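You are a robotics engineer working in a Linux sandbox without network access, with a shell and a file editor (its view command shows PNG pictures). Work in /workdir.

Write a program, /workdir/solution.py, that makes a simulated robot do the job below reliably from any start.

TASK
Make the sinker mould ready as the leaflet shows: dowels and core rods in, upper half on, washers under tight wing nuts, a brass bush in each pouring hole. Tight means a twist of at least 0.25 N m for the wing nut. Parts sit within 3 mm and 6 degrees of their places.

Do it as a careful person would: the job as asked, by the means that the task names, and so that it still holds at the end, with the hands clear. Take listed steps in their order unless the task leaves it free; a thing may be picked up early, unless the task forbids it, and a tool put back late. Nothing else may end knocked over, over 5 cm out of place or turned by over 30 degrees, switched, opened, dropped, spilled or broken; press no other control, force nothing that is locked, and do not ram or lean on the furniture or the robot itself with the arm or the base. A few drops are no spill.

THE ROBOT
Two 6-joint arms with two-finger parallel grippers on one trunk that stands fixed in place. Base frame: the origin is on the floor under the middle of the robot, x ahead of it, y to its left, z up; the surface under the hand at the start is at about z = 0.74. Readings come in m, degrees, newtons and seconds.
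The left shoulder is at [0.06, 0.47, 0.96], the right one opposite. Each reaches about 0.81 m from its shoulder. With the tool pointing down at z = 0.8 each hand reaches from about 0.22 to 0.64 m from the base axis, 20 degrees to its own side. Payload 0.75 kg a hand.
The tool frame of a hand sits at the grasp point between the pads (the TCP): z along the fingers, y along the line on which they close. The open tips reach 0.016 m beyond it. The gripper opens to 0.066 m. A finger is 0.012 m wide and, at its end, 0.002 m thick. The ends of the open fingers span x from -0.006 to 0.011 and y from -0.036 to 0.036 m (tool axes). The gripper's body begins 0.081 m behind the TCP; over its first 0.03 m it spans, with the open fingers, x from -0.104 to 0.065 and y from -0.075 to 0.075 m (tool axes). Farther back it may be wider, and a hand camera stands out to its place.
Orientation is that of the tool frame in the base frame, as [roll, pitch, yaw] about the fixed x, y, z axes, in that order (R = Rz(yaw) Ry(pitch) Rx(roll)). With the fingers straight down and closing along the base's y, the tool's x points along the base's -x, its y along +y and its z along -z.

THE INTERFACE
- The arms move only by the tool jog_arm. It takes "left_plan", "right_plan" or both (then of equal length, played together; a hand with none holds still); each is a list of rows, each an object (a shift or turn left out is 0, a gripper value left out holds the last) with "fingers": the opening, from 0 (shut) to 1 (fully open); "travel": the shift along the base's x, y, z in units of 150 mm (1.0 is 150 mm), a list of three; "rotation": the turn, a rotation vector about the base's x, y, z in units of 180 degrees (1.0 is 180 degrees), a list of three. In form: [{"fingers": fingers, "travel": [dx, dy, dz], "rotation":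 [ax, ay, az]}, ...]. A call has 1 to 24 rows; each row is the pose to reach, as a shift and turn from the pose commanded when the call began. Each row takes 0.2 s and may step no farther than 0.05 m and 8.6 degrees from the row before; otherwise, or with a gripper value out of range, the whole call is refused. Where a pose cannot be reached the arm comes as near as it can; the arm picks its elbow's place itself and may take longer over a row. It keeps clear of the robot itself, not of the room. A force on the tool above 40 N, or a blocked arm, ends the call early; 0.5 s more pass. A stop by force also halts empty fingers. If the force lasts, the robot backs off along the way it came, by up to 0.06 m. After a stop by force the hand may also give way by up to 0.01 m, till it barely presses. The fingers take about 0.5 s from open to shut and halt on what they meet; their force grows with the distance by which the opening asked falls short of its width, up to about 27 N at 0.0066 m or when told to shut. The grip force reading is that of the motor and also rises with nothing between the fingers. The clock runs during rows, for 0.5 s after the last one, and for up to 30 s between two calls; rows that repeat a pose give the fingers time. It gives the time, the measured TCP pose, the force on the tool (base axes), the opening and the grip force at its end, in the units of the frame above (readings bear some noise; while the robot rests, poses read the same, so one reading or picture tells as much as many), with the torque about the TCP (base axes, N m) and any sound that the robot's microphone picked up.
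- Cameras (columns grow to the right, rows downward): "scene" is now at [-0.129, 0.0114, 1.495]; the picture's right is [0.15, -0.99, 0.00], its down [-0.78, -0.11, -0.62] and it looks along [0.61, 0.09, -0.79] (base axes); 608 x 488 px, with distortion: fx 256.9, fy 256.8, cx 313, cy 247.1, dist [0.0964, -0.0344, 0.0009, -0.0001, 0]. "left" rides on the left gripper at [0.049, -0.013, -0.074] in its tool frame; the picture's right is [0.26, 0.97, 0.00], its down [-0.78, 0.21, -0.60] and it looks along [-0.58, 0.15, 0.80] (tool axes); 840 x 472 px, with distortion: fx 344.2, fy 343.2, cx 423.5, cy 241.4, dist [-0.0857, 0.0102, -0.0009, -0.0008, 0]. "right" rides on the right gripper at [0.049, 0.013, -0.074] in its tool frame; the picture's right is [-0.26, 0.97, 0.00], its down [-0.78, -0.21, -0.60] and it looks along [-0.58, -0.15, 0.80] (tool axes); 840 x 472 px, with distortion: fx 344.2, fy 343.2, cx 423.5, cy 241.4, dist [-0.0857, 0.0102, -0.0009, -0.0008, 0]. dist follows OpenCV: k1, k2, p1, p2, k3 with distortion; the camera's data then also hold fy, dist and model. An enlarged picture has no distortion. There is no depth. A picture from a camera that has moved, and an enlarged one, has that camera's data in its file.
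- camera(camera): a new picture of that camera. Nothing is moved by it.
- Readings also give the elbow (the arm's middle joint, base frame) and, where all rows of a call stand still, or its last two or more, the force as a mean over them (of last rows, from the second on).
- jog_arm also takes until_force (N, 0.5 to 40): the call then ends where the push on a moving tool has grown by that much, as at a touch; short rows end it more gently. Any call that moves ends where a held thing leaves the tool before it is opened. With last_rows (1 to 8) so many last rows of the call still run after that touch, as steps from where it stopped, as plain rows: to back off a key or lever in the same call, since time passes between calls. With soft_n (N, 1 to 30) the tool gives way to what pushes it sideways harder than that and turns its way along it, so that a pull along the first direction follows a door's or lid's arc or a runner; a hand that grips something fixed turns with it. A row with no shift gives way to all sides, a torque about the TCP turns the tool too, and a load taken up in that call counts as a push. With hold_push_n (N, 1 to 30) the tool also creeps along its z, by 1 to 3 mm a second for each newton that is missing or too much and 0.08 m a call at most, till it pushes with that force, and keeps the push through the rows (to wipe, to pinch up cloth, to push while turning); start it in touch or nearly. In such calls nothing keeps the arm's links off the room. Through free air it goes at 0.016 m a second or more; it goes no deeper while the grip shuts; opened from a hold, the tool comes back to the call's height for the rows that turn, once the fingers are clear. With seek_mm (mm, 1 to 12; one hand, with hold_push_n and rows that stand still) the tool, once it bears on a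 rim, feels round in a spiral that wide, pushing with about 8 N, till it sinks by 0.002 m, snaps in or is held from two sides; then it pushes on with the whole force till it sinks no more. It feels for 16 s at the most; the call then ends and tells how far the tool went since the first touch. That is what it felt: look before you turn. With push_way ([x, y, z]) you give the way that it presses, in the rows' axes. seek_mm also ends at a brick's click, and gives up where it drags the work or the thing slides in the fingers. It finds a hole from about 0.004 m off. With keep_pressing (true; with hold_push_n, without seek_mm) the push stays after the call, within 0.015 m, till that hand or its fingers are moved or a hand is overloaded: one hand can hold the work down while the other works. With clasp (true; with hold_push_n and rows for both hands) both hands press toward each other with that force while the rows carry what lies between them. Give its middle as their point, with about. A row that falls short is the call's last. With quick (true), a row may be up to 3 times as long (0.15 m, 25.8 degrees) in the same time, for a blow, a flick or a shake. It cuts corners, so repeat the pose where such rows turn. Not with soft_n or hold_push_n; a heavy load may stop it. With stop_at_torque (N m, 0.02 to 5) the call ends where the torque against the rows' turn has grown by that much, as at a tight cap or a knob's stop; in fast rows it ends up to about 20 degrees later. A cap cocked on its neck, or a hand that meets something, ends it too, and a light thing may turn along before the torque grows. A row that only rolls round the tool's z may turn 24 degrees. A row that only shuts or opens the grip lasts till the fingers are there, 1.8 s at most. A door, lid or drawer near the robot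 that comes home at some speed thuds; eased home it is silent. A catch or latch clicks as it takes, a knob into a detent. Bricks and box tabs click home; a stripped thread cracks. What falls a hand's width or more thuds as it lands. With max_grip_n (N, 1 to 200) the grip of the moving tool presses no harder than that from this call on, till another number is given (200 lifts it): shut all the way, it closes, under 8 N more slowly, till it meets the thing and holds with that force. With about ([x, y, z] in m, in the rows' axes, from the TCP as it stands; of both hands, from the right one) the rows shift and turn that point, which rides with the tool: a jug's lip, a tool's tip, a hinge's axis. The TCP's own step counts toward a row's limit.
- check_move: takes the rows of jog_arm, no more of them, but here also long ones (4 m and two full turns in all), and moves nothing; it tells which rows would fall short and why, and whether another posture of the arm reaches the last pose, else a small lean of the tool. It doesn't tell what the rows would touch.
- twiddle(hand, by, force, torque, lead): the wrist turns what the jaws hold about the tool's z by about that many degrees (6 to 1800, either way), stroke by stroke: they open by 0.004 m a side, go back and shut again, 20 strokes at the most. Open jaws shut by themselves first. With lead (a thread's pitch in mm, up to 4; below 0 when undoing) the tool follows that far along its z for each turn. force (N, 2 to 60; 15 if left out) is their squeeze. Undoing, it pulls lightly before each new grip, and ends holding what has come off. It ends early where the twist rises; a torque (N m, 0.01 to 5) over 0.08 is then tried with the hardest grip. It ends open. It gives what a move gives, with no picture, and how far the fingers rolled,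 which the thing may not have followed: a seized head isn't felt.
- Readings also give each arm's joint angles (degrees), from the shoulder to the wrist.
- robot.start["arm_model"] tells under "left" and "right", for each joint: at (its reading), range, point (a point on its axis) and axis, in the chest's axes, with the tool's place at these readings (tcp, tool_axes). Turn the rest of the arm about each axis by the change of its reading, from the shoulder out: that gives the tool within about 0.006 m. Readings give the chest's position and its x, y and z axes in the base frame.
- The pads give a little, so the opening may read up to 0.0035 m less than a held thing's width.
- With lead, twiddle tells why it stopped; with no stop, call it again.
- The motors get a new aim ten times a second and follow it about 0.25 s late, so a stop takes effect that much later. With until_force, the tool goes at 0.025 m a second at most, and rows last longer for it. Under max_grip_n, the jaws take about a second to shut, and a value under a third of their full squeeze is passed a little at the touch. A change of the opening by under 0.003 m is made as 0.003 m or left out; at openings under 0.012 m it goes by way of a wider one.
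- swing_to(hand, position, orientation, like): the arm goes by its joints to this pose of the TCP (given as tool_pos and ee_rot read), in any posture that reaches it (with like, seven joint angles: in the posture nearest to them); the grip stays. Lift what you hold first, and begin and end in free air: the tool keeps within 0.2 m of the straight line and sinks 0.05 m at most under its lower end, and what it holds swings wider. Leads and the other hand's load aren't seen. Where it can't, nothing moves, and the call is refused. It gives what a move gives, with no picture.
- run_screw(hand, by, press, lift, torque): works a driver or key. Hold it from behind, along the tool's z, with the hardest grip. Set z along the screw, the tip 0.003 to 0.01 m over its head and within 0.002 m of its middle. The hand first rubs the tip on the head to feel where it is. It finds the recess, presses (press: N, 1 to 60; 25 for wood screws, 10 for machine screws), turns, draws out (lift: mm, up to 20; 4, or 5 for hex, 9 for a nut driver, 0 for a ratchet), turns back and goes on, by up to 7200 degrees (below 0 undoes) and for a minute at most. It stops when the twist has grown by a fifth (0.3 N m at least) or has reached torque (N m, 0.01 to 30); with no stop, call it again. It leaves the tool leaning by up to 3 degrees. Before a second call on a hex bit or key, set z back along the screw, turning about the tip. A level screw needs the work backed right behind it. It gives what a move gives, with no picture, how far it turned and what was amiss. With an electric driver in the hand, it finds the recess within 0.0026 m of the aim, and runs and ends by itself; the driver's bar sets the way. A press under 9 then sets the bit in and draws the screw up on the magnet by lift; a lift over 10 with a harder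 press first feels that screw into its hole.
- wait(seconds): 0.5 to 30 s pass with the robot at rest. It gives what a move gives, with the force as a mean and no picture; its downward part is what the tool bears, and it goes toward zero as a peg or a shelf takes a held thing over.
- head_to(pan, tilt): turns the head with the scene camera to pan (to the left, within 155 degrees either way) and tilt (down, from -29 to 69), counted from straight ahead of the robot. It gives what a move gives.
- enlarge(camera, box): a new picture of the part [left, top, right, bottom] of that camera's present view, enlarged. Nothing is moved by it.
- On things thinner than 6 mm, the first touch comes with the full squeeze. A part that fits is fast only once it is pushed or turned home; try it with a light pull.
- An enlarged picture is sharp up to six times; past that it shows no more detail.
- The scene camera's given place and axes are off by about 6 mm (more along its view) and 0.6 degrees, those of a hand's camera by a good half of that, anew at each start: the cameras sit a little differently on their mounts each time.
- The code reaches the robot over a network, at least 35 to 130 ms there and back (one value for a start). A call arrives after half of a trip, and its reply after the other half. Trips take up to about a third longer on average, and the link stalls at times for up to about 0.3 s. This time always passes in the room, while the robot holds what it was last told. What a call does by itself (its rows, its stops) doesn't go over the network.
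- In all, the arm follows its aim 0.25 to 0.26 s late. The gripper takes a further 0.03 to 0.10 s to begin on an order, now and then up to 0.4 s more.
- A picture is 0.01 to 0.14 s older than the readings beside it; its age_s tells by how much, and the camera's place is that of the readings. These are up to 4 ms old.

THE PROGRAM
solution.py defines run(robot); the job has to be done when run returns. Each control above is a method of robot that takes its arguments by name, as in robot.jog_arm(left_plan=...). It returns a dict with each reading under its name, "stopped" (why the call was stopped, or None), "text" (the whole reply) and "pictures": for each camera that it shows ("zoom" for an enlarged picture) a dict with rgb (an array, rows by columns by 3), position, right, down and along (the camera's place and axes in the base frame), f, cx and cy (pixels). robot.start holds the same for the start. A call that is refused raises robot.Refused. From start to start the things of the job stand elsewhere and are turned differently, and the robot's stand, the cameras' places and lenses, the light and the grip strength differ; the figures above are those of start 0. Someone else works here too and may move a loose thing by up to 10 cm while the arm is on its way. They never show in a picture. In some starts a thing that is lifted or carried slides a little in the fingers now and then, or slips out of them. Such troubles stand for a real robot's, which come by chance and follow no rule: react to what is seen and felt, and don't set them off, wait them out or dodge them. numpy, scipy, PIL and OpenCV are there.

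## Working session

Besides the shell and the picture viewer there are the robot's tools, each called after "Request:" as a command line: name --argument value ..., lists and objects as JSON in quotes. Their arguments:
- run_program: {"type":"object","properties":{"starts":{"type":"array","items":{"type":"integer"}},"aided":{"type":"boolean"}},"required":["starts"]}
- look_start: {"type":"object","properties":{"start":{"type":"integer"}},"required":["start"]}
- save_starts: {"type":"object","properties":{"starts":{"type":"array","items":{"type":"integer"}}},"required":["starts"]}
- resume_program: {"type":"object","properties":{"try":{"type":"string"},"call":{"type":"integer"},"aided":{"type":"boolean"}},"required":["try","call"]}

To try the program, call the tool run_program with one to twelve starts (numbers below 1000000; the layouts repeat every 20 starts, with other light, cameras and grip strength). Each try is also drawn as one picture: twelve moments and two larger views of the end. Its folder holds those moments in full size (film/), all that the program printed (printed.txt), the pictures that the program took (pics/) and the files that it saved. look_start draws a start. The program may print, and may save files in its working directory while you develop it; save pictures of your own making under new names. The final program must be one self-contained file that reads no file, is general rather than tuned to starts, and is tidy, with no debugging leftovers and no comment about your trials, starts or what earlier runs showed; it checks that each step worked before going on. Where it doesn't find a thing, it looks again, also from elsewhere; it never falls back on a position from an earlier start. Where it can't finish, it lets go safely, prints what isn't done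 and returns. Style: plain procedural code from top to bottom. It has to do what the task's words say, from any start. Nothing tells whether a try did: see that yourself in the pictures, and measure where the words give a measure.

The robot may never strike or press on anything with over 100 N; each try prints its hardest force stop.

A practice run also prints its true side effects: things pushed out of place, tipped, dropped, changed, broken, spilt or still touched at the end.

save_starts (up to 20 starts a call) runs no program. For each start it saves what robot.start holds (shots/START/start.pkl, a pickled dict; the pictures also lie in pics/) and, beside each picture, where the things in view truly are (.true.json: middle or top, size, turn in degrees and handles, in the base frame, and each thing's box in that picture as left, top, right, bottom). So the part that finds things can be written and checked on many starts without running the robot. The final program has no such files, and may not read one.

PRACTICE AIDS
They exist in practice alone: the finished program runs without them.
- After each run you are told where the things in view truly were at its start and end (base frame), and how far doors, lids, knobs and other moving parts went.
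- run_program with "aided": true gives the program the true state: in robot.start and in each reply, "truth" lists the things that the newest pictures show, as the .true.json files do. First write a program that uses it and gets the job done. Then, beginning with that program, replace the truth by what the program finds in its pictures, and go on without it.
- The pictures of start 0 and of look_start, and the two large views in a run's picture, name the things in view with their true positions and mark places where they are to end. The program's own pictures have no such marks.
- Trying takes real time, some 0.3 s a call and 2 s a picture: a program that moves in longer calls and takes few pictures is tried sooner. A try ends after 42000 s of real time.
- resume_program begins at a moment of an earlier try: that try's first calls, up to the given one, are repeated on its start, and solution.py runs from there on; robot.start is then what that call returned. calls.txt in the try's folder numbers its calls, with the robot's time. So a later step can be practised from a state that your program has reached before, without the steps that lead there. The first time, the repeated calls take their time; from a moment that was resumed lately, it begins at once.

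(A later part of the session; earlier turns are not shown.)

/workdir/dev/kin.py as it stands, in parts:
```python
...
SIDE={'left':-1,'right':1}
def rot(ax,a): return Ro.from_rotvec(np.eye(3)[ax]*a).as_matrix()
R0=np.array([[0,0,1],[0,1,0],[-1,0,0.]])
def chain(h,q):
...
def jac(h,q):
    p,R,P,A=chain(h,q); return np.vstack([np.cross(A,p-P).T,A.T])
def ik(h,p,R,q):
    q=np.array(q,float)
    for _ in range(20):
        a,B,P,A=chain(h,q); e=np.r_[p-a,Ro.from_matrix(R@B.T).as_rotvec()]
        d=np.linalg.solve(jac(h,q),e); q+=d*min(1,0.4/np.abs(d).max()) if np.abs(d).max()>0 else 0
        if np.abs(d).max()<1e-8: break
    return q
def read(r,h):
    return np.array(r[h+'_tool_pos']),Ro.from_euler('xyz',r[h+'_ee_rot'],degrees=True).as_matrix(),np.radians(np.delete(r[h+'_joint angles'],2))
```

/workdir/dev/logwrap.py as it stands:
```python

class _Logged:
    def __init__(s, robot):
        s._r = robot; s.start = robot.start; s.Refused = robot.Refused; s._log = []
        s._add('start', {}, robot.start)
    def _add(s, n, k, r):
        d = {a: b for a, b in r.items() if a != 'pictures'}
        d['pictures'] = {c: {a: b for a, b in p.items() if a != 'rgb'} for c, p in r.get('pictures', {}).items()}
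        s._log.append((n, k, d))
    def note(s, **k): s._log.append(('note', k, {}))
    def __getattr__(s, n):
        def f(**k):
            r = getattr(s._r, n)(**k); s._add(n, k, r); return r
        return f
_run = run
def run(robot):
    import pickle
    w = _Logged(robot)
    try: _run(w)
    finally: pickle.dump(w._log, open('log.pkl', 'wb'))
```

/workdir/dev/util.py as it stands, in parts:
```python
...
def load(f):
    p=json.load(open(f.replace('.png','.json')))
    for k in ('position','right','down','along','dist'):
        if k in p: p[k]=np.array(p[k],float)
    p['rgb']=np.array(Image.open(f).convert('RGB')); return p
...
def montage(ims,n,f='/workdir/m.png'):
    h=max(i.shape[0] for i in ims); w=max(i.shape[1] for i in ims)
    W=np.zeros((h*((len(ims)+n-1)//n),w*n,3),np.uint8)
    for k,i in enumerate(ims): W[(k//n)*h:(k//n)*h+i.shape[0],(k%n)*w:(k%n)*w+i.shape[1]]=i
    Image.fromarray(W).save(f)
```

```bash
cd /workdir/dev
cat > an5.py <<'E'
from kin import *
import pickle,sys
np.set_printoptions(precision=2,suppress=True,linewidth=250)
for st in (2,22):
  L=pickle.load(open(f'../runs/006_start{st}/log.pkl','rb'));A=[];b=[];prev=None
  for i,(n,k,r) in enumerate(L):
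    if n=='note' and k['tag']=='rnd':
        h=k['h'];r=L[i-1][2];p,R,q=read(r,h);qm=ik(h,p,R,q)
        if prev is not None and np.abs(qm-prev).min()>0.008:
            J=jac(h,qm);s=np.sign(qm-prev);Wt=np.diag([1,1,1,.03,.03,.03])
            A.append(Wt@np.c_[J,J*s]);b.append(Wt@np.r_[k['p']-p,Ro.from_matrix(k['R']@R.T).as_rotvec()])
        prev=qm
  c=np.linalg.lstsq(np.vstack(A),np.concatenate(b),rcond=None)[0]
  print(len(A),np.degrees(c).reshape(2,6),(np.concatenate(b)-np.vstack(A)@c).reshape(-1,6).std(0)*[1e3,1e3,1e3,1910,1910,1910])
E
python3 an5.py
cat > exp4.py <<'E'
DOWN=np.diag([-1.,1,-1])
def ori(yaw,tilt=0,roll=0): return rot(2,np.radians(yaw))@rot(1,np.radians(tilt))@rot(0,np.radians(roll))@DOWN
def proj(p,X):
    R=np.array([p['right'],p['down'],p['along']]); c=(np.atleast_2d(X)-p['position'])@R.T
    x=c[:,:2]/c[:,2:]; r2=(x**2).sum(1,keepdims=True); d=p['dist']
    x=x*(1+d[0]*r2+d[1]*r2**2)
    return x*[p['f'],p['fy']]+[p['cx'],p['cy']]
def aik(h,p,R):
    s=SIDE[h]; w=p-0.2*R[:,2]-[0.06,-0.47*s,0.96]; d=np.linalg.norm(w); L=np.hypot(.06,.3)
    if d>0.592 or d<0.2: return None
    a=np.arctan2(w[1],w[0]); off=np.arctan2(.06,.3)
    q1=np.arctan2(np.hypot(w[0],w[1]),w[2])-np.arccos((L*L+d*d-.09)/(2*L*d))-off
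    q2=np.pi-np.arccos((L*L+.09-d*d)/(2*L*.3))+off
    M=(rot(2,a)@rot(1,q1+q2-np.pi/2)).T@R@R0.T
    q=np.array([s*a,q1,q2,s*np.arctan2(M[1,0],-M[2,0]),np.arccos(M[0,0]),s*np.arctan2(M[0,1],M[0,2])])
    if q[1]>np.radians(66) or not .3<q[4]<2.1 or abs(q[5])>2.95 or abs(q[3])>1.8: return None
    return q
def run(robot):
    cmd={}
    rng=np.random.default_rng(int(robot.start['left_tool_pos'][0]*1e4))
    def go(h,q,hold=0,**k):
        q0=cmd[h]; n=1
        while True:
            P=[chain(h,q0+(q-q0)*i/n)[:2] for i in range(n+1)]
            if all(np.linalg.norm(a[0]-b[0])<0.035 and Ro.from_matrix(a[1]@b[1].T).magnitude()<0.145 for a,b in zip(P,P[1:])): break
            n+=1
        P+=[P[-1]]*hold
        while len(P)>1:
            rows=[dict(travel=list((p-P[0][0])/0.15),rotation=list(Ro.from_matrix(R@P[0][1].T).as_rotvec()/np.pi),**k) for p,R in P[1:21]]
            r=robot.jog_arm(**{h+'_plan':rows}); P=P[20:]
            if r['stopped'] or 'reach' in r['text']: print('STOP',h,r['text'][-300:]); raise SystemError
        cmd[h]=q; robot.note(h=h,q=q)
        return r
    park={}
    for h in SIDE:
        p=np.array([0.25,-0.47*SIDE[h],1.05])
        r=robot.swing_to(hand=h,position=list(p),orientation=[180,0,180]); park[h]=cmd[h]=aik(h,p,DOWN)
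    robot.head_to(pan=0,tilt=52)
    sc=robot.camera(camera='scene')['pictures']['scene']
    def zoom(X):
        u,v=proj(sc,X)[0]; robot.enlarge(camera='scene',box=[u-51,v-41,u+51,v+41])
    for x in (0.37,0.60):
        for y in (0.52,0.26,0,-0.26,-0.52): zoom([x,y,0.75])
    B=np.array(robot.start['truth'][0]['centre'])
    for h in SIDE:
        s=SIDE[h]; Q=[]
        while len(Q)<16:
            near=len(Q)<7
            R=ori(rng.uniform(-180,180),rng.uniform(-30,40),rng.uniform(-15,15) if near else 0)
            aim=np.array([B[0]+rng.uniform(-.1,.04),B[1]-s*(rng.uniform(0,.1) if near else rng.uniform(.2,.4)),0.76])
            d=R@[-.45,0,.89]
            if d[2]>-0.6: continue
            p=aim+d/d[2]*rng.uniform(0.09,0.17)
            if p[0]>B[0]+.03 or abs(p[1])>0.44 or (p-0.2*R[:,2])[1]>0.47: continue
            q=aik(h,p,R)
            if q is not None: Q.append(q)
        Q.sort(key=lambda q:q[5])
        for i,q in enumerate(Q):
            a=cmd[h]
            if min(chain(h,a+(q-a)*t)[0][2] for t in np.linspace(0,1,20))<0.84: continue
            go(h,q)
            if i%4==0: robot.camera(camera=h)
            robot.enlarge(camera=h,box=[120,0,720,337])
        for f in (0.5,0.15,1.0):
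            go(h,cmd[h],hold=4,fingers=f); robot.enlarge(camera=h,box=[120,0,720,337])
        go(h,park[h])
E
cat kin.py exp4.py logwrap.py > ../solution.py; python3 -c "
exec(open('kin.py').read()+open('exp4.py').read())
for h in SIDE:
    p=np.array([.4,-.2*SIDE[h],.8]);R=ori(50,20,10);q=aik(h,p,R);a,B=chain(h,q)[:2];print(abs(a-p).max(),abs(B-R).max())
"
```

```text
52 [[ 0.02 -1.74  0.17 -0.06 -0.58  0.08]
 [ 0.15  1.15  0.41  0.14  0.3   0.17]] [0.84 0.79 0.97 0.15 0.15 0.15]
54 [[-0.01 -1.55 -0.04 -0.09 -0.34  0.01]
 [ 0.15  1.14  0.44  0.09  0.22  0.18]] [0.74 0.84 0.78 0.12 0.16 0.13]
3.3306690738754696e-16 2.220446049250313e-16
3.3306690738754696e-16 2.220446049250313e-16
```

Request:
run_program --starts '[0,1,3,9,10,11,15,18]' --aided true

```text
start 0: the program ran to its end; ended at 99 s after 100 calls; force stops 0; side effects: none; picture: runs/008_start0/film.png
truly, at the start (base frame, m): sinker mould base middle [0.445, 0.026, 0.77], turned 43.0 degrees; core rod middle [0.491, 0.478, 0.746], turned 18.0 degrees; brass sprue bush middle [0.304, 0.347, 0.751], turned -91.0 degrees; core rod middle [0.394, 0.361, 0.758], turned -90.0 degrees; brass sprue bush middle [0.354, 0.472, 0.751], turned -179.0 degrees; core rod middle [0.394, 0.315, 0.758], turned -90.0 degrees; brass sprue bush middle [0.505, 0.315, 0.765], turned -90.0 degrees; core rod middle [0.394, 0.269, 0.758], turned -90.0 degrees; brass sprue bush middle [0.382, 0.416, 0.763], turned -97.0 degrees; core rod middle [0.394, 0.223, 0.758], turned -90.0 degrees; brass sprue bush middle [0.318, 0.294, 0.751], turned -61.0 degrees; upper mould half middle [0.505, -0.275, 0.76], turned -90.0 degrees; steel dowel middle [0.32, -0.318, 0.755], turned 95.0 degrees; thick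 washer middle [0.375, -0.185, 0.761], turned -90.0 degrees; steel dowel middle [0.455, -0.308, 0.767], turned 59.0 degrees; thick washer middle [0.375, -0.245, 0.761], turned -90.0 degrees
truly, at the end (base frame, m): sinker mould base middle [0.445, 0.026, 0.77], turned 43.0 degrees; core rod middle [0.491, 0.478, 0.746], turned 18.0 degrees; brass sprue bush middle [0.304, 0.347, 0.751], turned -91.0 degrees; core rod middle [0.394, 0.361, 0.758], turned -90.0 degrees; brass sprue bush middle [0.354, 0.472, 0.751], turned -179.0 degrees; core rod middle [0.394, 0.315, 0.758], turned -90.0 degrees; brass sprue bush middle [0.505, 0.315, 0.765], turned -90.0 degrees; core rod middle [0.394, 0.269, 0.758], turned -90.0 degrees; brass sprue bush middle [0.382, 0.416, 0.763], turned -97.0 degrees; core rod middle [0.394, 0.223, 0.758], turned -90.0 degrees; brass sprue bush middle [0.318, 0.294, 0.751], turned -61.0 degrees; upper mould half middle [0.505, -0.275, 0.76], turned -90.0 degrees; steel dowel middle [0.32, -0.318, 0.755], turned 95.0 degrees; thick washer middle [0.375, -0.185, 0.761], turned -90.0 degrees; steel dowel middle [0.455, -0.308, 0.767], turned 59.0 degrees; thick washer middle [0.375, -0.245, 0.761], turned -90.0 degrees

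start 1: the program ran to its end; ended at 95 s after 102 calls; force stops 0; side effects: none; picture: runs/008_start1/film.png
truly, at the start (base frame, m): sinker mould base middle [0.5, 0.012, 0.77], turned -12.0 degrees; core rod middle [0.503, 0.426, 0.758], turned -115.0 degrees; brass sprue bush middle [0.575, 0.473, 0.751], turned 2.0 degrees; core rod middle [0.676, 0.424, 0.751], turned -55.0 degrees; brass sprue bush middle [0.478, 0.357, 0.763], turned 145.0 degrees; core rod middle [0.494, 0.315, 0.758], turned -90.0 degrees; brass sprue bush middle [0.605, 0.315, 0.765], turned -90.0 degrees; core rod middle [0.494, 0.269, 0.758], turned -90.0 degrees; brass sprue bush middle [0.408, 0.445, 0.751], turned -88.0 degrees; core rod middle [0.423, 0.209, 0.746], turned -5.0 degrees; brass sprue bush middle [0.585, 0.163, 0.751], turned -179.0 degrees; upper mould half middle [0.562, -0.24, 0.76], turned -80.0 degrees; steel dowel middle [0.678, -0.318, 0.755], turned 129.0 degrees; thick washer middle [0.418, -0.174, 0.761], turned -80.0 degrees; steel dowel middle [0.461, -0.227, 0.767], turned -68.0 degrees; thick washer middle [0.428, -0.233, 0.761], turned -80.0 degrees
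truly, at the end (base frame, m): sinker mould base middle [0.5, 0.012, 0.77], turned -12.0 degrees; core rod middle [0.503, 0.426, 0.758], turned -115.0 degrees; brass sprue bush middle [0.575, 0.473, 0.751], turned 2.0 degrees; core rod middle [0.676, 0.424, 0.751], turned -55.0 degrees; brass sprue bush middle [0.478, 0.357, 0.763], turned 145.0 degrees; core rod middle [0.494, 0.315, 0.758], turned -90.0 degrees; brass sprue bush middle [0.605, 0.315, 0.765], turned -90.0 degrees; core rod middle [0.494, 0.269, 0.758], turned -90.0 degrees; brass sprue bush middle [0.408, 0.445, 0.751], turned -88.0 degrees; core rod middle [0.423, 0.209, 0.746], turned -5.0 degrees; brass sprue bush middle [0.585, 0.163, 0.751], turned -179.0 degrees; upper mould half middle [0.562, -0.24, 0.76], turned -80.0 degrees; steel dowel middle [0.678, -0.318, 0.755], turned 129.0 degrees; thick washer middle [0.418, -0.174, 0.761], turned -80.0 degrees; steel dowel middle [0.461, -0.227, 0.767], turned -68.0 degrees; thick washer middle [0.428, -0.233, 0.761], turned -80.0 degrees

start 3: the program ran to its end; ended at 97 s after 103 calls; force stops 0; side effects: none; picture: runs/008_start3/film.png
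truly, at the start (base frame, m): sinker mould base middle [0.529, 0.058, 0.77], turned -90.0 degrees; core rod middle [0.509, 0.48, 0.758], turned -16.0 degrees; brass sprue bush middle [0.424, 0.432, 0.751], turned -97.0 degrees; core rod middle [0.5, 0.406, 0.758], turned -92.0 degrees; brass sprue bush middle [0.409, 0.394, 0.751], turned 88.0 degrees; core rod middle [0.498, 0.36, 0.758], turned -92.0 degrees; brass sprue bush middle [0.609, 0.356, 0.765], turned -92.0 degrees; core rod middle [0.497, 0.314, 0.758], turned -92.0 degrees; brass sprue bush middle [0.608, 0.31, 0.765], turned -92.0 degrees; core rod middle [0.43, 0.51, 0.758], turned 36.0 degrees; brass sprue bush middle [0.557, 0.519, 0.751], turned -177.0 degrees; upper mould half middle [0.605, -0.225, 0.76], turned -90.0 degrees; steel dowel middle [0.666, -0.29, 0.745], turned 90.0 degrees; thick washer middle [0.475, -0.135, 0.761], turned -90.0 degrees; steel dowel middle [0.692, -0.269, 0.755], turned -62.0 degrees; thick washer middle [0.475, -0.195, 0.761], turned -90.0 degrees
truly, at the end (base frame, m): sinker mould base middle [0.529, 0.058, 0.77], turned -90.0 degrees; core rod middle [0.509, 0.48, 0.758], turned -16.0 degrees; brass sprue bush middle [0.424, 0.432, 0.751], turned -97.0 degrees; core rod middle [0.5, 0.406, 0.758], turned -92.0 degrees; brass sprue bush middle [0.409, 0.394, 0.751], turned 88.0 degrees; core rod middle [0.498, 0.36, 0.758], turned -92.0 degrees; brass sprue bush middle [0.609, 0.356, 0.765], turned -92.0 degrees; core rod middle [0.497, 0.314, 0.758], turned -92.0 degrees; brass sprue bush middle [0.608, 0.31, 0.765], turned -92.0 degrees; core rod middle [0.43, 0.51, 0.758], turned 36.0 degrees; brass sprue bush middle [0.557, 0.519, 0.751], turned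 -177.0 degrees; upper mould half middle [0.605, -0.225, 0.76], turned -90.0 degrees; steel dowel middle [0.666, -0.29, 0.745], turned 90.0 degrees; thick washer middle [0.475, -0.135, 0.761], turned -90.0 degrees; thick washer middle [0.475, -0.195, 0.761], turned -90.0 degrees; wing nut middle [0.41, -0.227, 0.748], turned 71.0 degrees

start 9: the program ran to its end; ended at 104 s after 102 calls; force stops 0; side effects: none; picture: runs/008_start9/film.png
truly, at the start (base frame, m): sinker mould base middle [0.431, 0.075, 0.77], turned 160.0 degrees; core rod middle [0.356, 0.469, 0.758], turned 117.0 degrees; brass sprue bush middle [0.426, 0.414, 0.768], turned 100.0 degrees; core rod middle [0.437, 0.28, 0.758], turned 91.0 degrees; brass sprue bush middle [0.472, 0.432, 0.763], turned -48.0 degrees; core rod middle [0.393, 0.363, 0.758], turned -88.0 degrees; brass sprue bush middle [0.504, 0.368, 0.765], turned -88.0 degrees; core rod middle [0.395, 0.317, 0.758], turned -88.0 degrees; brass sprue bush middle [0.532, 0.471, 0.763], turned 78.0 degrees; core rod middle [0.449, 0.51, 0.746], turned 3.0 degrees; brass sprue bush middle [0.359, 0.271, 0.763], turned 6.0 degrees; upper mould half middle [0.505, -0.225, 0.76], turned -90.0 degrees; steel dowel middle [0.343, -0.327, 0.767], turned -174.0 degrees; thick washer middle [0.375, -0.135, 0.761], turned -90.0 degrees; steel dowel middle [0.41, -0.291, 0.767], turned 27.0 degrees; thick washer middle [0.375, -0.195, 0.761], turned -90.0 degrees
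truly, at the end (base frame, m): sinker mould base middle [0.431, 0.075, 0.77], turned 160.0 degrees; core rod middle [0.356, 0.469, 0.758], turned 117.0 degrees; brass sprue bush middle [0.426, 0.414, 0.768], turned 100.0 degrees; core rod middle [0.437, 0.28, 0.758], turned 91.0 degrees; brass sprue bush middle [0.472, 0.432, 0.763], turned -48.0 degrees; core rod middle [0.393, 0.363, 0.758], turned -88.0 degrees; brass sprue bush middle [0.504, 0.368, 0.765], turned -88.0 degrees; core rod middle [0.395, 0.317, 0.758], turned -88.0 degrees; brass sprue bush middle [0.532, 0.471, 0.763], turned 78.0 degrees; core rod middle [0.449, 0.51, 0.746], turned 3.0 degrees; brass sprue bush middle [0.359, 0.271, 0.763], turned 6.0 degrees; upper mould half middle [0.505, -0.225, 0.76], turned -90.0 degrees; steel dowel middle [0.343, -0.327, 0.767], turned -174.0 degrees; thick washer middle [0.375, -0.135, 0.761], turned -90.0 degrees; steel dowel middle [0.41, -0.291, 0.767], turned 27.0 degrees; thick washer middle [0.375, -0.195, 0.761], turned -90.0 degrees

start 10: the program ran to its end; ended at 106 s after 102 calls; force stops 0; side effects: none; picture: runs/008_start10/film.png
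truly, at the start (base frame, m): sinker mould base middle [0.442, -0.041, 0.77], turned 161.0 degrees; core rod middle [0.478, 0.313, 0.758], turned -72.0 degrees; brass sprue bush middle [0.563, 0.426, 0.751], turned 180.0 degrees; core rod middle [0.597, 0.357, 0.758], turned 176.0 degrees; brass sprue bush middle [0.474, 0.426, 0.751], turned -180.0 degrees; core rod middle [0.444, 0.265, 0.758], turned -90.0 degrees; brass sprue bush middle [0.555, 0.265, 0.765], turned -90.0 degrees; core rod middle [0.444, 0.219, 0.758], turned -90.0 degrees; brass sprue bush middle [0.555, 0.219, 0.765], turned -90.0 degrees; core rod middle [0.415, 0.146, 0.758], turned -155.0 degrees; brass sprue bush middle [0.555, 0.173, 0.765], turned -90.0 degrees; upper mould half middle [0.56, -0.314, 0.76], turned -91.0 degrees; steel dowel middle [0.508, -0.339, 0.767], turned -138.0 degrees; thick washer middle [0.433, -0.22, 0.761], turned -91.0 degrees; steel dowel middle [0.393, -0.378, 0.767], turned -150.0 degrees; thick washer middle [0.431, -0.28, 0.761], turned -91.0 degrees
truly, at the end (base frame, m): sinker mould base middle [0.442, -0.041, 0.77], turned 161.0 degrees; core rod middle [0.478, 0.313, 0.758], turned -72.0 degrees; brass sprue bush middle [0.563, 0.426, 0.751], turned 180.0 degrees; core rod middle [0.597, 0.357, 0.758], turned 176.0 degrees; brass sprue bush middle [0.474, 0.426, 0.751], turned -180.0 degrees; core rod middle [0.444, 0.265, 0.758], turned -90.0 degrees; brass sprue bush middle [0.555, 0.265, 0.765], turned -90.0 degrees; core rod middle [0.444, 0.219, 0.758], turned -90.0 degrees; brass sprue bush middle [0.555, 0.219, 0.765], turned -90.0 degrees; core rod middle [0.415, 0.146, 0.758], turned -155.0 degrees; brass sprue bush middle [0.555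, 0.173, 0.765], turned -90.0 degrees; upper mould half middle [0.56, -0.314, 0.76], turned -91.0 degrees; steel dowel middle [0.508, -0.339, 0.767], turned -138.0 degrees; thick washer middle [0.433, -0.22, 0.761], turned -91.0 degrees; steel dowel middle [0.393, -0.378, 0.767], turned -150.0 degrees; thick washer middle [0.431, -0.28, 0.761], turned -91.0 degrees

start 11: the program ran to its end; ended at 111 s after 101 calls; force stops 0; side effects: none; picture: runs/008_start11/film.png
truly, at the start (base frame, m): sinker mould base middle [0.527, -0.035, 0.77], turned -88.0 degrees; core rod middle [0.408, 0.397, 0.758], turned -46.0 degrees; brass sprue bush middle [0.591, 0.378, 0.763], turned 5.0 degrees; core rod middle [0.445, 0.327, 0.758], turned -93.0 degrees; brass sprue bush middle [0.522, 0.438, 0.751], turned -14.0 degrees; core rod middle [0.444, 0.265, 0.758], turned -90.0 degrees; brass sprue bush middle [0.555, 0.265, 0.765], turned -90.0 degrees; core rod middle [0.444, 0.219, 0.758], turned -90.0 degrees; brass sprue bush middle [0.517, 0.209, 0.763], turned 95.0 degrees; core rod middle [0.353, 0.125, 0.751], turned 122.0 degrees; brass sprue bush middle [0.562, 0.126, 0.754], turned 158.0 degrees; upper mould half middle [0.555, -0.325, 0.76], turned -90.0 degrees; steel dowel middle [0.437, -0.358, 0.767], turned -168.0 degrees; thick washer middle [0.425, -0.235, 0.761], turned -90.0 degrees; steel dowel middle [0.497, -0.272, 0.767], turned -49.0 degrees; thick washer middle [0.425, -0.295, 0.761], turned -90.0 degrees
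truly, at the end (base frame, m): sinker mould base middle [0.527, -0.035, 0.77], turned -88.0 degrees; core rod middle [0.408, 0.397, 0.758], turned -46.0 degrees; brass sprue bush middle [0.591, 0.378, 0.763], turned 5.0 degrees; core rod middle [0.445, 0.327, 0.758], turned -93.0 degrees; brass sprue bush middle [0.522, 0.438, 0.751], turned -14.0 degrees; core rod middle [0.444, 0.265, 0.758], turned -90.0 degrees; brass sprue bush middle [0.555, 0.265, 0.765], turned -90.0 degrees; core rod middle [0.444, 0.219, 0.758], turned -90.0 degrees; brass sprue bush middle [0.517, 0.209, 0.763], turned 95.0 degrees; core rod middle [0.353, 0.125, 0.751], turned 122.0 degrees; brass sprue bush middle [0.562, 0.126, 0.754], turned 158.0 degrees; upper mould half middle [0.555, -0.325, 0.76], turned -90.0 degrees; steel dowel middle [0.437, -0.358, 0.767], turned -168.0 degrees; thick washer middle [0.425, -0.235, 0.761], turned -90.0 degrees; steel dowel middle [0.497, -0.272, 0.767], turned -49.0 degrees; thick washer middle [0.425, -0.295, 0.761], turned -90.0 degrees

start 15: the program ran to its end; ended at 98 s after 101 calls; force stops 0; side effects: none; picture: runs/008_start15/film.png
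truly, at the start (base frame, m): sinker mould base middle [0.398, 0.07, 0.77], turned 95.0 degrees; core rod middle [0.366, 0.441, 0.758], turned -163.0 degrees; brass sprue bush middle [0.462, 0.439, 0.763], turned 139.0 degrees; core rod middle [0.477, 0.533, 0.751], turned -5.0 degrees; brass sprue bush middle [0.573, 0.482, 0.751], turned 88.0 degrees; core rod middle [0.389, 0.37, 0.758], turned -91.0 degrees; brass sprue bush middle [0.499, 0.369, 0.765], turned -91.0 degrees; core rod middle [0.388, 0.324, 0.758], turned -91.0 degrees; brass sprue bush middle [0.412, 0.416, 0.763], turned -3.0 degrees; core rod middle [0.388, 0.278, 0.758], turned -91.0 degrees; brass sprue bush middle [0.411, 0.453, 0.763], turned -179.0 degrees; upper mould half middle [0.501, -0.226, 0.76], turned -87.0 degrees; steel dowel middle [0.347, -0.311, 0.767], turned -63.0 degrees; thick washer middle [0.367, -0.142, 0.761], turned -87.0 degrees; steel dowel middle [0.444, -0.19, 0.767], turned 66.0 degrees; thick washer middle [0.37, -0.202, 0.761], turned -87.0 degrees
truly, at the end (base frame, m): sinker mould base middle [0.398, 0.07, 0.77], turned 95.0 degrees; core rod middle [0.366, 0.441, 0.758], turned -163.0 degrees; brass sprue bush middle [0.462, 0.439, 0.763], turned 139.0 degrees; core rod middle [0.477, 0.533, 0.751], turned -5.0 degrees; brass sprue bush middle [0.573, 0.482, 0.751], turned 88.0 degrees; core rod middle [0.389, 0.37, 0.758], turned -91.0 degrees; brass sprue bush middle [0.499, 0.369, 0.765], turned -91.0 degrees; core rod middle [0.388, 0.324, 0.758], turned -91.0 degrees; brass sprue bush middle [0.412, 0.416, 0.763], turned -3.0 degrees; core rod middle [0.388, 0.278, 0.758], turned -91.0 degrees; brass sprue bush middle [0.411, 0.453, 0.763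], turned -179.0 degrees; upper mould half middle [0.501, -0.226, 0.76], turned -87.0 degrees; steel dowel middle [0.347, -0.311, 0.767], turned -63.0 degrees; thick washer middle [0.367, -0.142, 0.761], turned -87.0 degrees; thick washer middle [0.37, -0.202, 0.761], turned -87.0 degrees; wing nut middle [0.443, -0.294, 0.76], turned 109.0 degrees

start 18: the program ran to its end; ended at 108 s after 102 calls; force stops 0; side effects: none; picture: runs/008_start18/film.png
truly, at the start (base frame, m): sinker mould base middle [0.439, -0.023, 0.77], turned -143.0 degrees; core rod middle [0.482, 0.113, 0.746], turned 105.0 degrees; brass sprue bush middle [0.37, 0.341, 0.763], turned 0.0 degrees; core rod middle [0.466, 0.416, 0.758], turned -24.0 degrees; brass sprue bush middle [0.42, 0.177, 0.763], turned -153.0 degrees; core rod middle [0.394, 0.265, 0.758], turned -90.0 degrees; brass sprue bush middle [0.505, 0.265, 0.765], turned -90.0 degrees; core rod middle [0.394, 0.219, 0.758], turned -90.0 degrees; brass sprue bush middle [0.372, 0.388, 0.763], turned 174.0 degrees; core rod middle [0.315, 0.208, 0.746], turned 175.0 degrees; brass sprue bush middle [0.472, 0.182, 0.763], turned -68.0 degrees; upper mould half middle [0.307, -0.422, 0.755], turned -83.0 degrees; steel dowel middle [0.493, -0.352, 0.767], turned -12.0 degrees; thick washer middle [0.375, -0.235, 0.761], turned -90.0 degrees; steel dowel middle [0.463, -0.352, 0.767], turned 167.0 degrees; thick washer middle [0.375, -0.295, 0.761], turned -90.0 degrees
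truly, at the end (base frame, m): sinker mould base middle [0.439, -0.023, 0.77], turned -143.0 degrees; core rod middle [0.482, 0.113, 0.746], turned 105.0 degrees; brass sprue bush middle [0.37, 0.341, 0.763], turned 0.0 degrees; core rod middle [0.466, 0.416, 0.758], turned -24.0 degrees; brass sprue bush middle [0.42, 0.177, 0.763], turned -153.0 degrees; core rod middle [0.394, 0.265, 0.758], turned -90.0 degrees; brass sprue bush middle [0.505, 0.265, 0.765], turned -90.0 degrees; core rod middle [0.394, 0.219, 0.758], turned -90.0 degrees; brass sprue bush middle [0.372, 0.388, 0.763], turned 174.0 degrees; core rod middle [0.315, 0.208, 0.746], turned 175.0 degrees; brass sprue bush middle [0.472, 0.182, 0.763], turned -68.0 degrees; upper mould half middle [0.307, -0.422, 0.755], turned -83.0 degrees; steel dowel middle [0.493, -0.352, 0.767], turned -12.0 degrees; thick washer middle [0.375, -0.235, 0.761], turned -90.0 degrees; steel dowel middle [0.463, -0.352, 0.767], turned 167.0 degrees; thick washer middle [0.375, -0.295, 0.761], turned -90.0 degrees
```

```bash
cd /workdir; mkdir -p data; for s in 0 1 3 9 10 11 15 18; do cp -r runs/008_start$s data/s$s; rm -rf data/s$s/film*; done; du -sh data
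cd dev; cat >> util.py <<'E'
import pickle,os
def session(d):
    """list of (call name, kwargs, reply, picture or None, last readings)"""
    L=pickle.load(open(d+'/log.pkl','rb')); fs=sorted(f for f in glob.glob(d+'/pics/*.png') if not os.path.basename(f).startswith('000'))
    fs.sort(key=lambda f:int(os.path.basename(f).split('_')[0]))
    out=[];last=L[0][2];k=0
    for n,kw,r in L[1:]:
        if 'left_tool_pos' in r: last=r
        if n in('camera','enlarge'):
            p=dict(list(r['pictures'].values())[0]); p['file']=fs[k]; k+=1; p['cam']=kw['camera']; p['read']=last; p['zoom']=n=='enlarge'; out.append(p)
    return out,L
def rgb(p):
    if 'rgb' not in p: p['rgb']=np.array(Image.open(p['file']).convert('RGB'))
    return p['rgb']
E
python3 -c "
from util import *
P,L=session('../data/s0')
R=[p for p in P if p['cam']=='right'];print(len(P),[ (p['zoom'],round(p['f'])) for p in R[:3]])
ims=[cv2.resize(rgb(p),None,fx=.5,fy=.5,interpolation=cv2.INTER_AREA) for p in R]
for i,m in enumerate(ims): cv2.putText(m,str(i),(5,20),0,.6,(255,255,0),2)
montage(ims,4)"
```

```text
218M	data
56 [(False, 344), (True, 430), (True, 430)]
```

View /workdir/m.png

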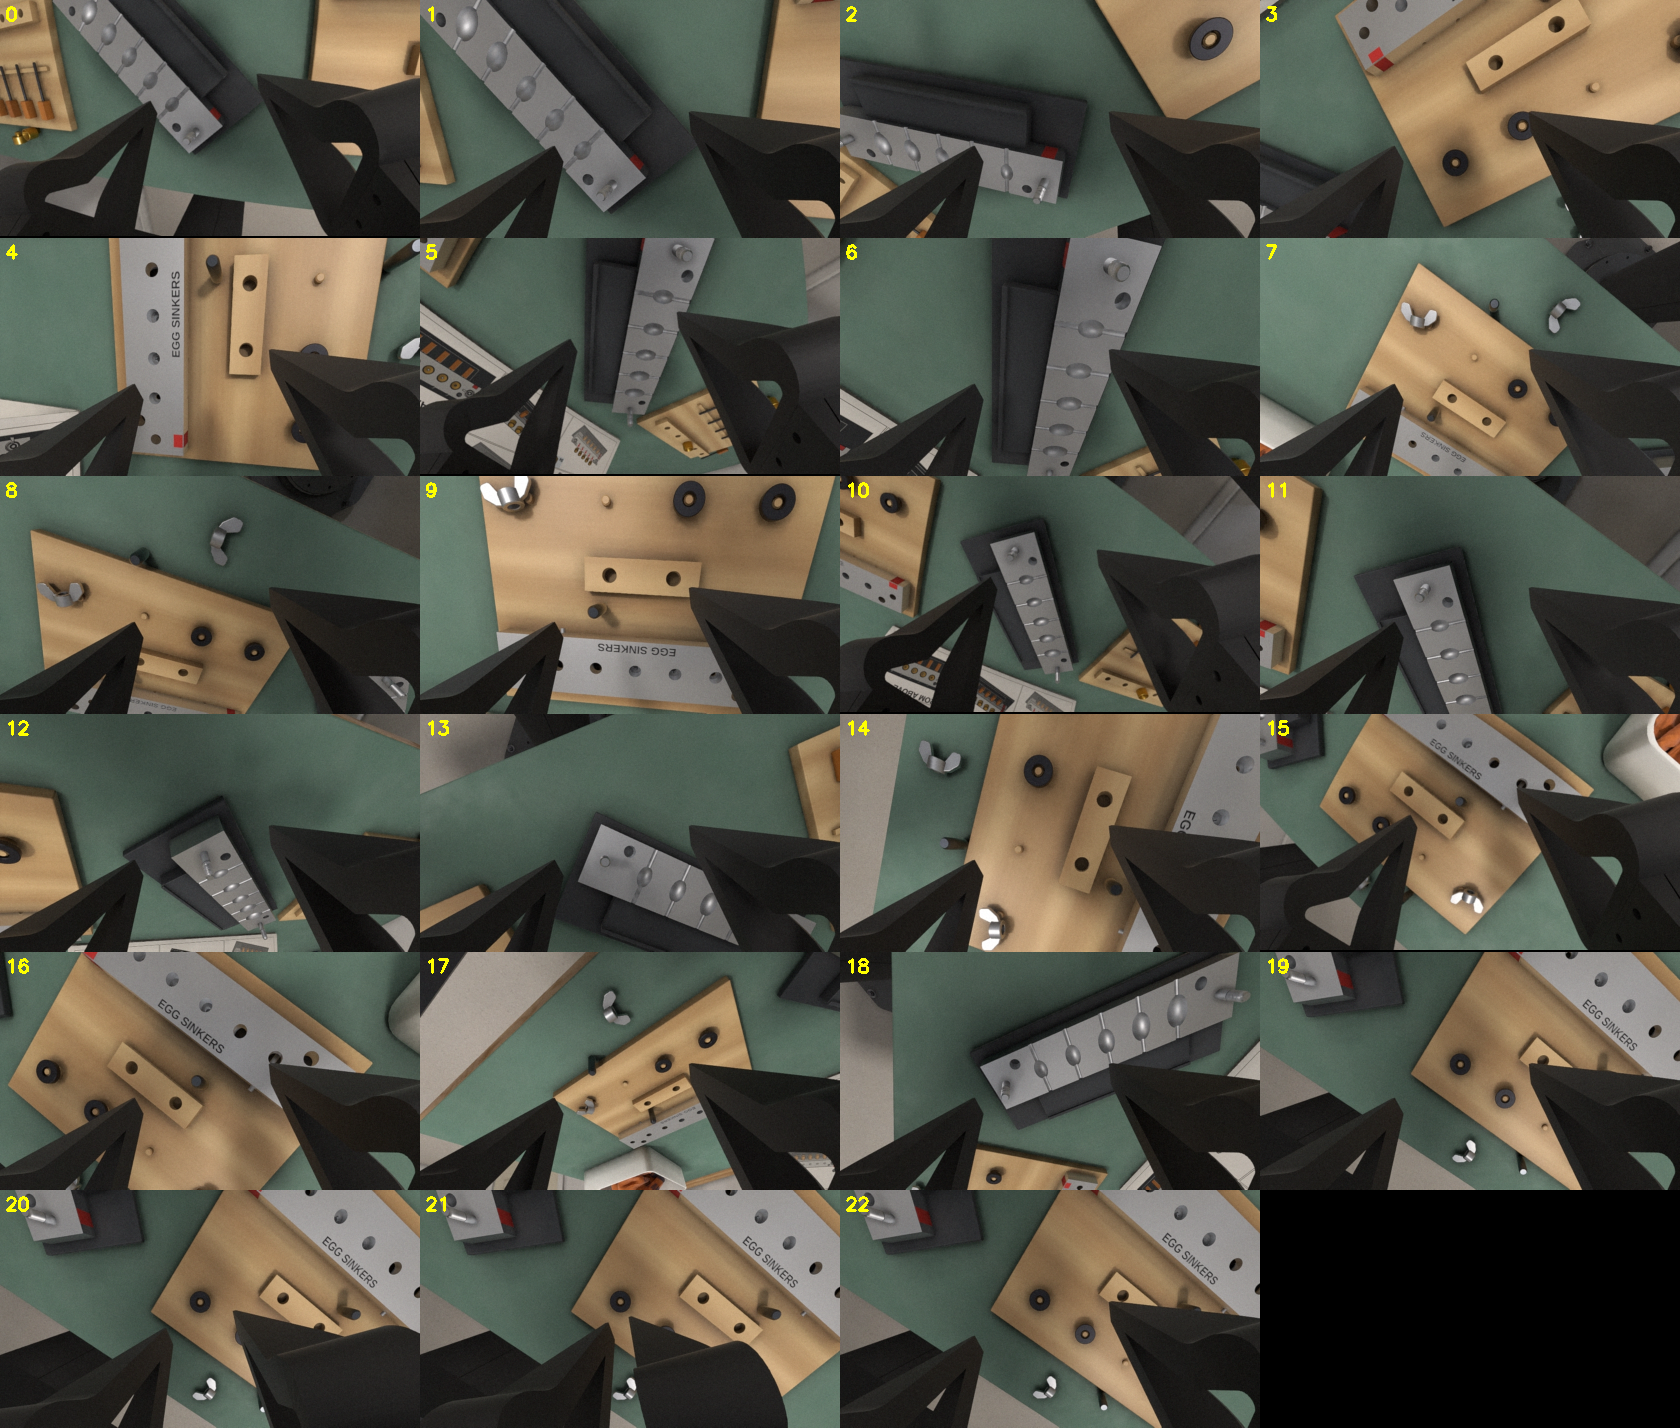

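```bash
cd /workdir/dev; cat >> util.py <<'E'
def rect(p,c,yaw,z,hx,hy,res=0.0003,grid=0.02):
    a=np.radians(yaw); u=np.arange(-hx,hx,res); v=np.arange(hy,-hy,-res); U,V=np.meshgrid(u,v)
    P=np.c_[(c[0]+U*np.cos(a)-V*np.sin(a)).ravel(),(c[1]+U*np.sin(a)+V*np.cos(a)).ravel(),np.full(U.size,z)]
    uv=proj(p,P).reshape(U.shape+(2,)).astype(np.float32)
    im=cv2.remap(rgb(p),uv[...,0],uv[...,1],cv2.INTER_CUBIC)
    im=(255*(im/255.)**0.7).astype(np.uint8)
    for x in np.arange(-10,11)*grid:
        for y in np.arange(-10,11)*grid:
            cv2.circle(im,(int(round((x+hx)/res)),int(round((hy-y)/res))),3 if x==y==0 else 1,(0,255,255),-1)
    return im
def best(P,X):
    return min(P,key=lambda p:np.abs((proj(p,X)[0]-[304,243])/[304,243]).max())
E
python3 -c "
from util import *
def T(s): return session(f'../data/s{s}')[0][1:11]
P=T(3);P18=T(18);P0=T(0)
ims=[rect(best(P,[.529,.058,.77]),[.529,.058],-90,.77,.14,.07),rect(best(P0,[.445,.026,.77]),[.445,.026],43,.77,.14,.07),
rect(best(P0,[.505,-.275,.77]),[.505,-.275],-90,.768,.14,.07),rect(best(P0,[.38,-.275,.77]),[.40,-.275],-90,.752,.14,.07),
rect(best(P0,[.505,.315,.77]),[.50,.315],-90,.752,.14,.07),rect(best(P0,[.38,.315,.77]),[.39,.315],-90,.752,.14,.07)]
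montage(ims,2)"
```

```text
(no output)
```

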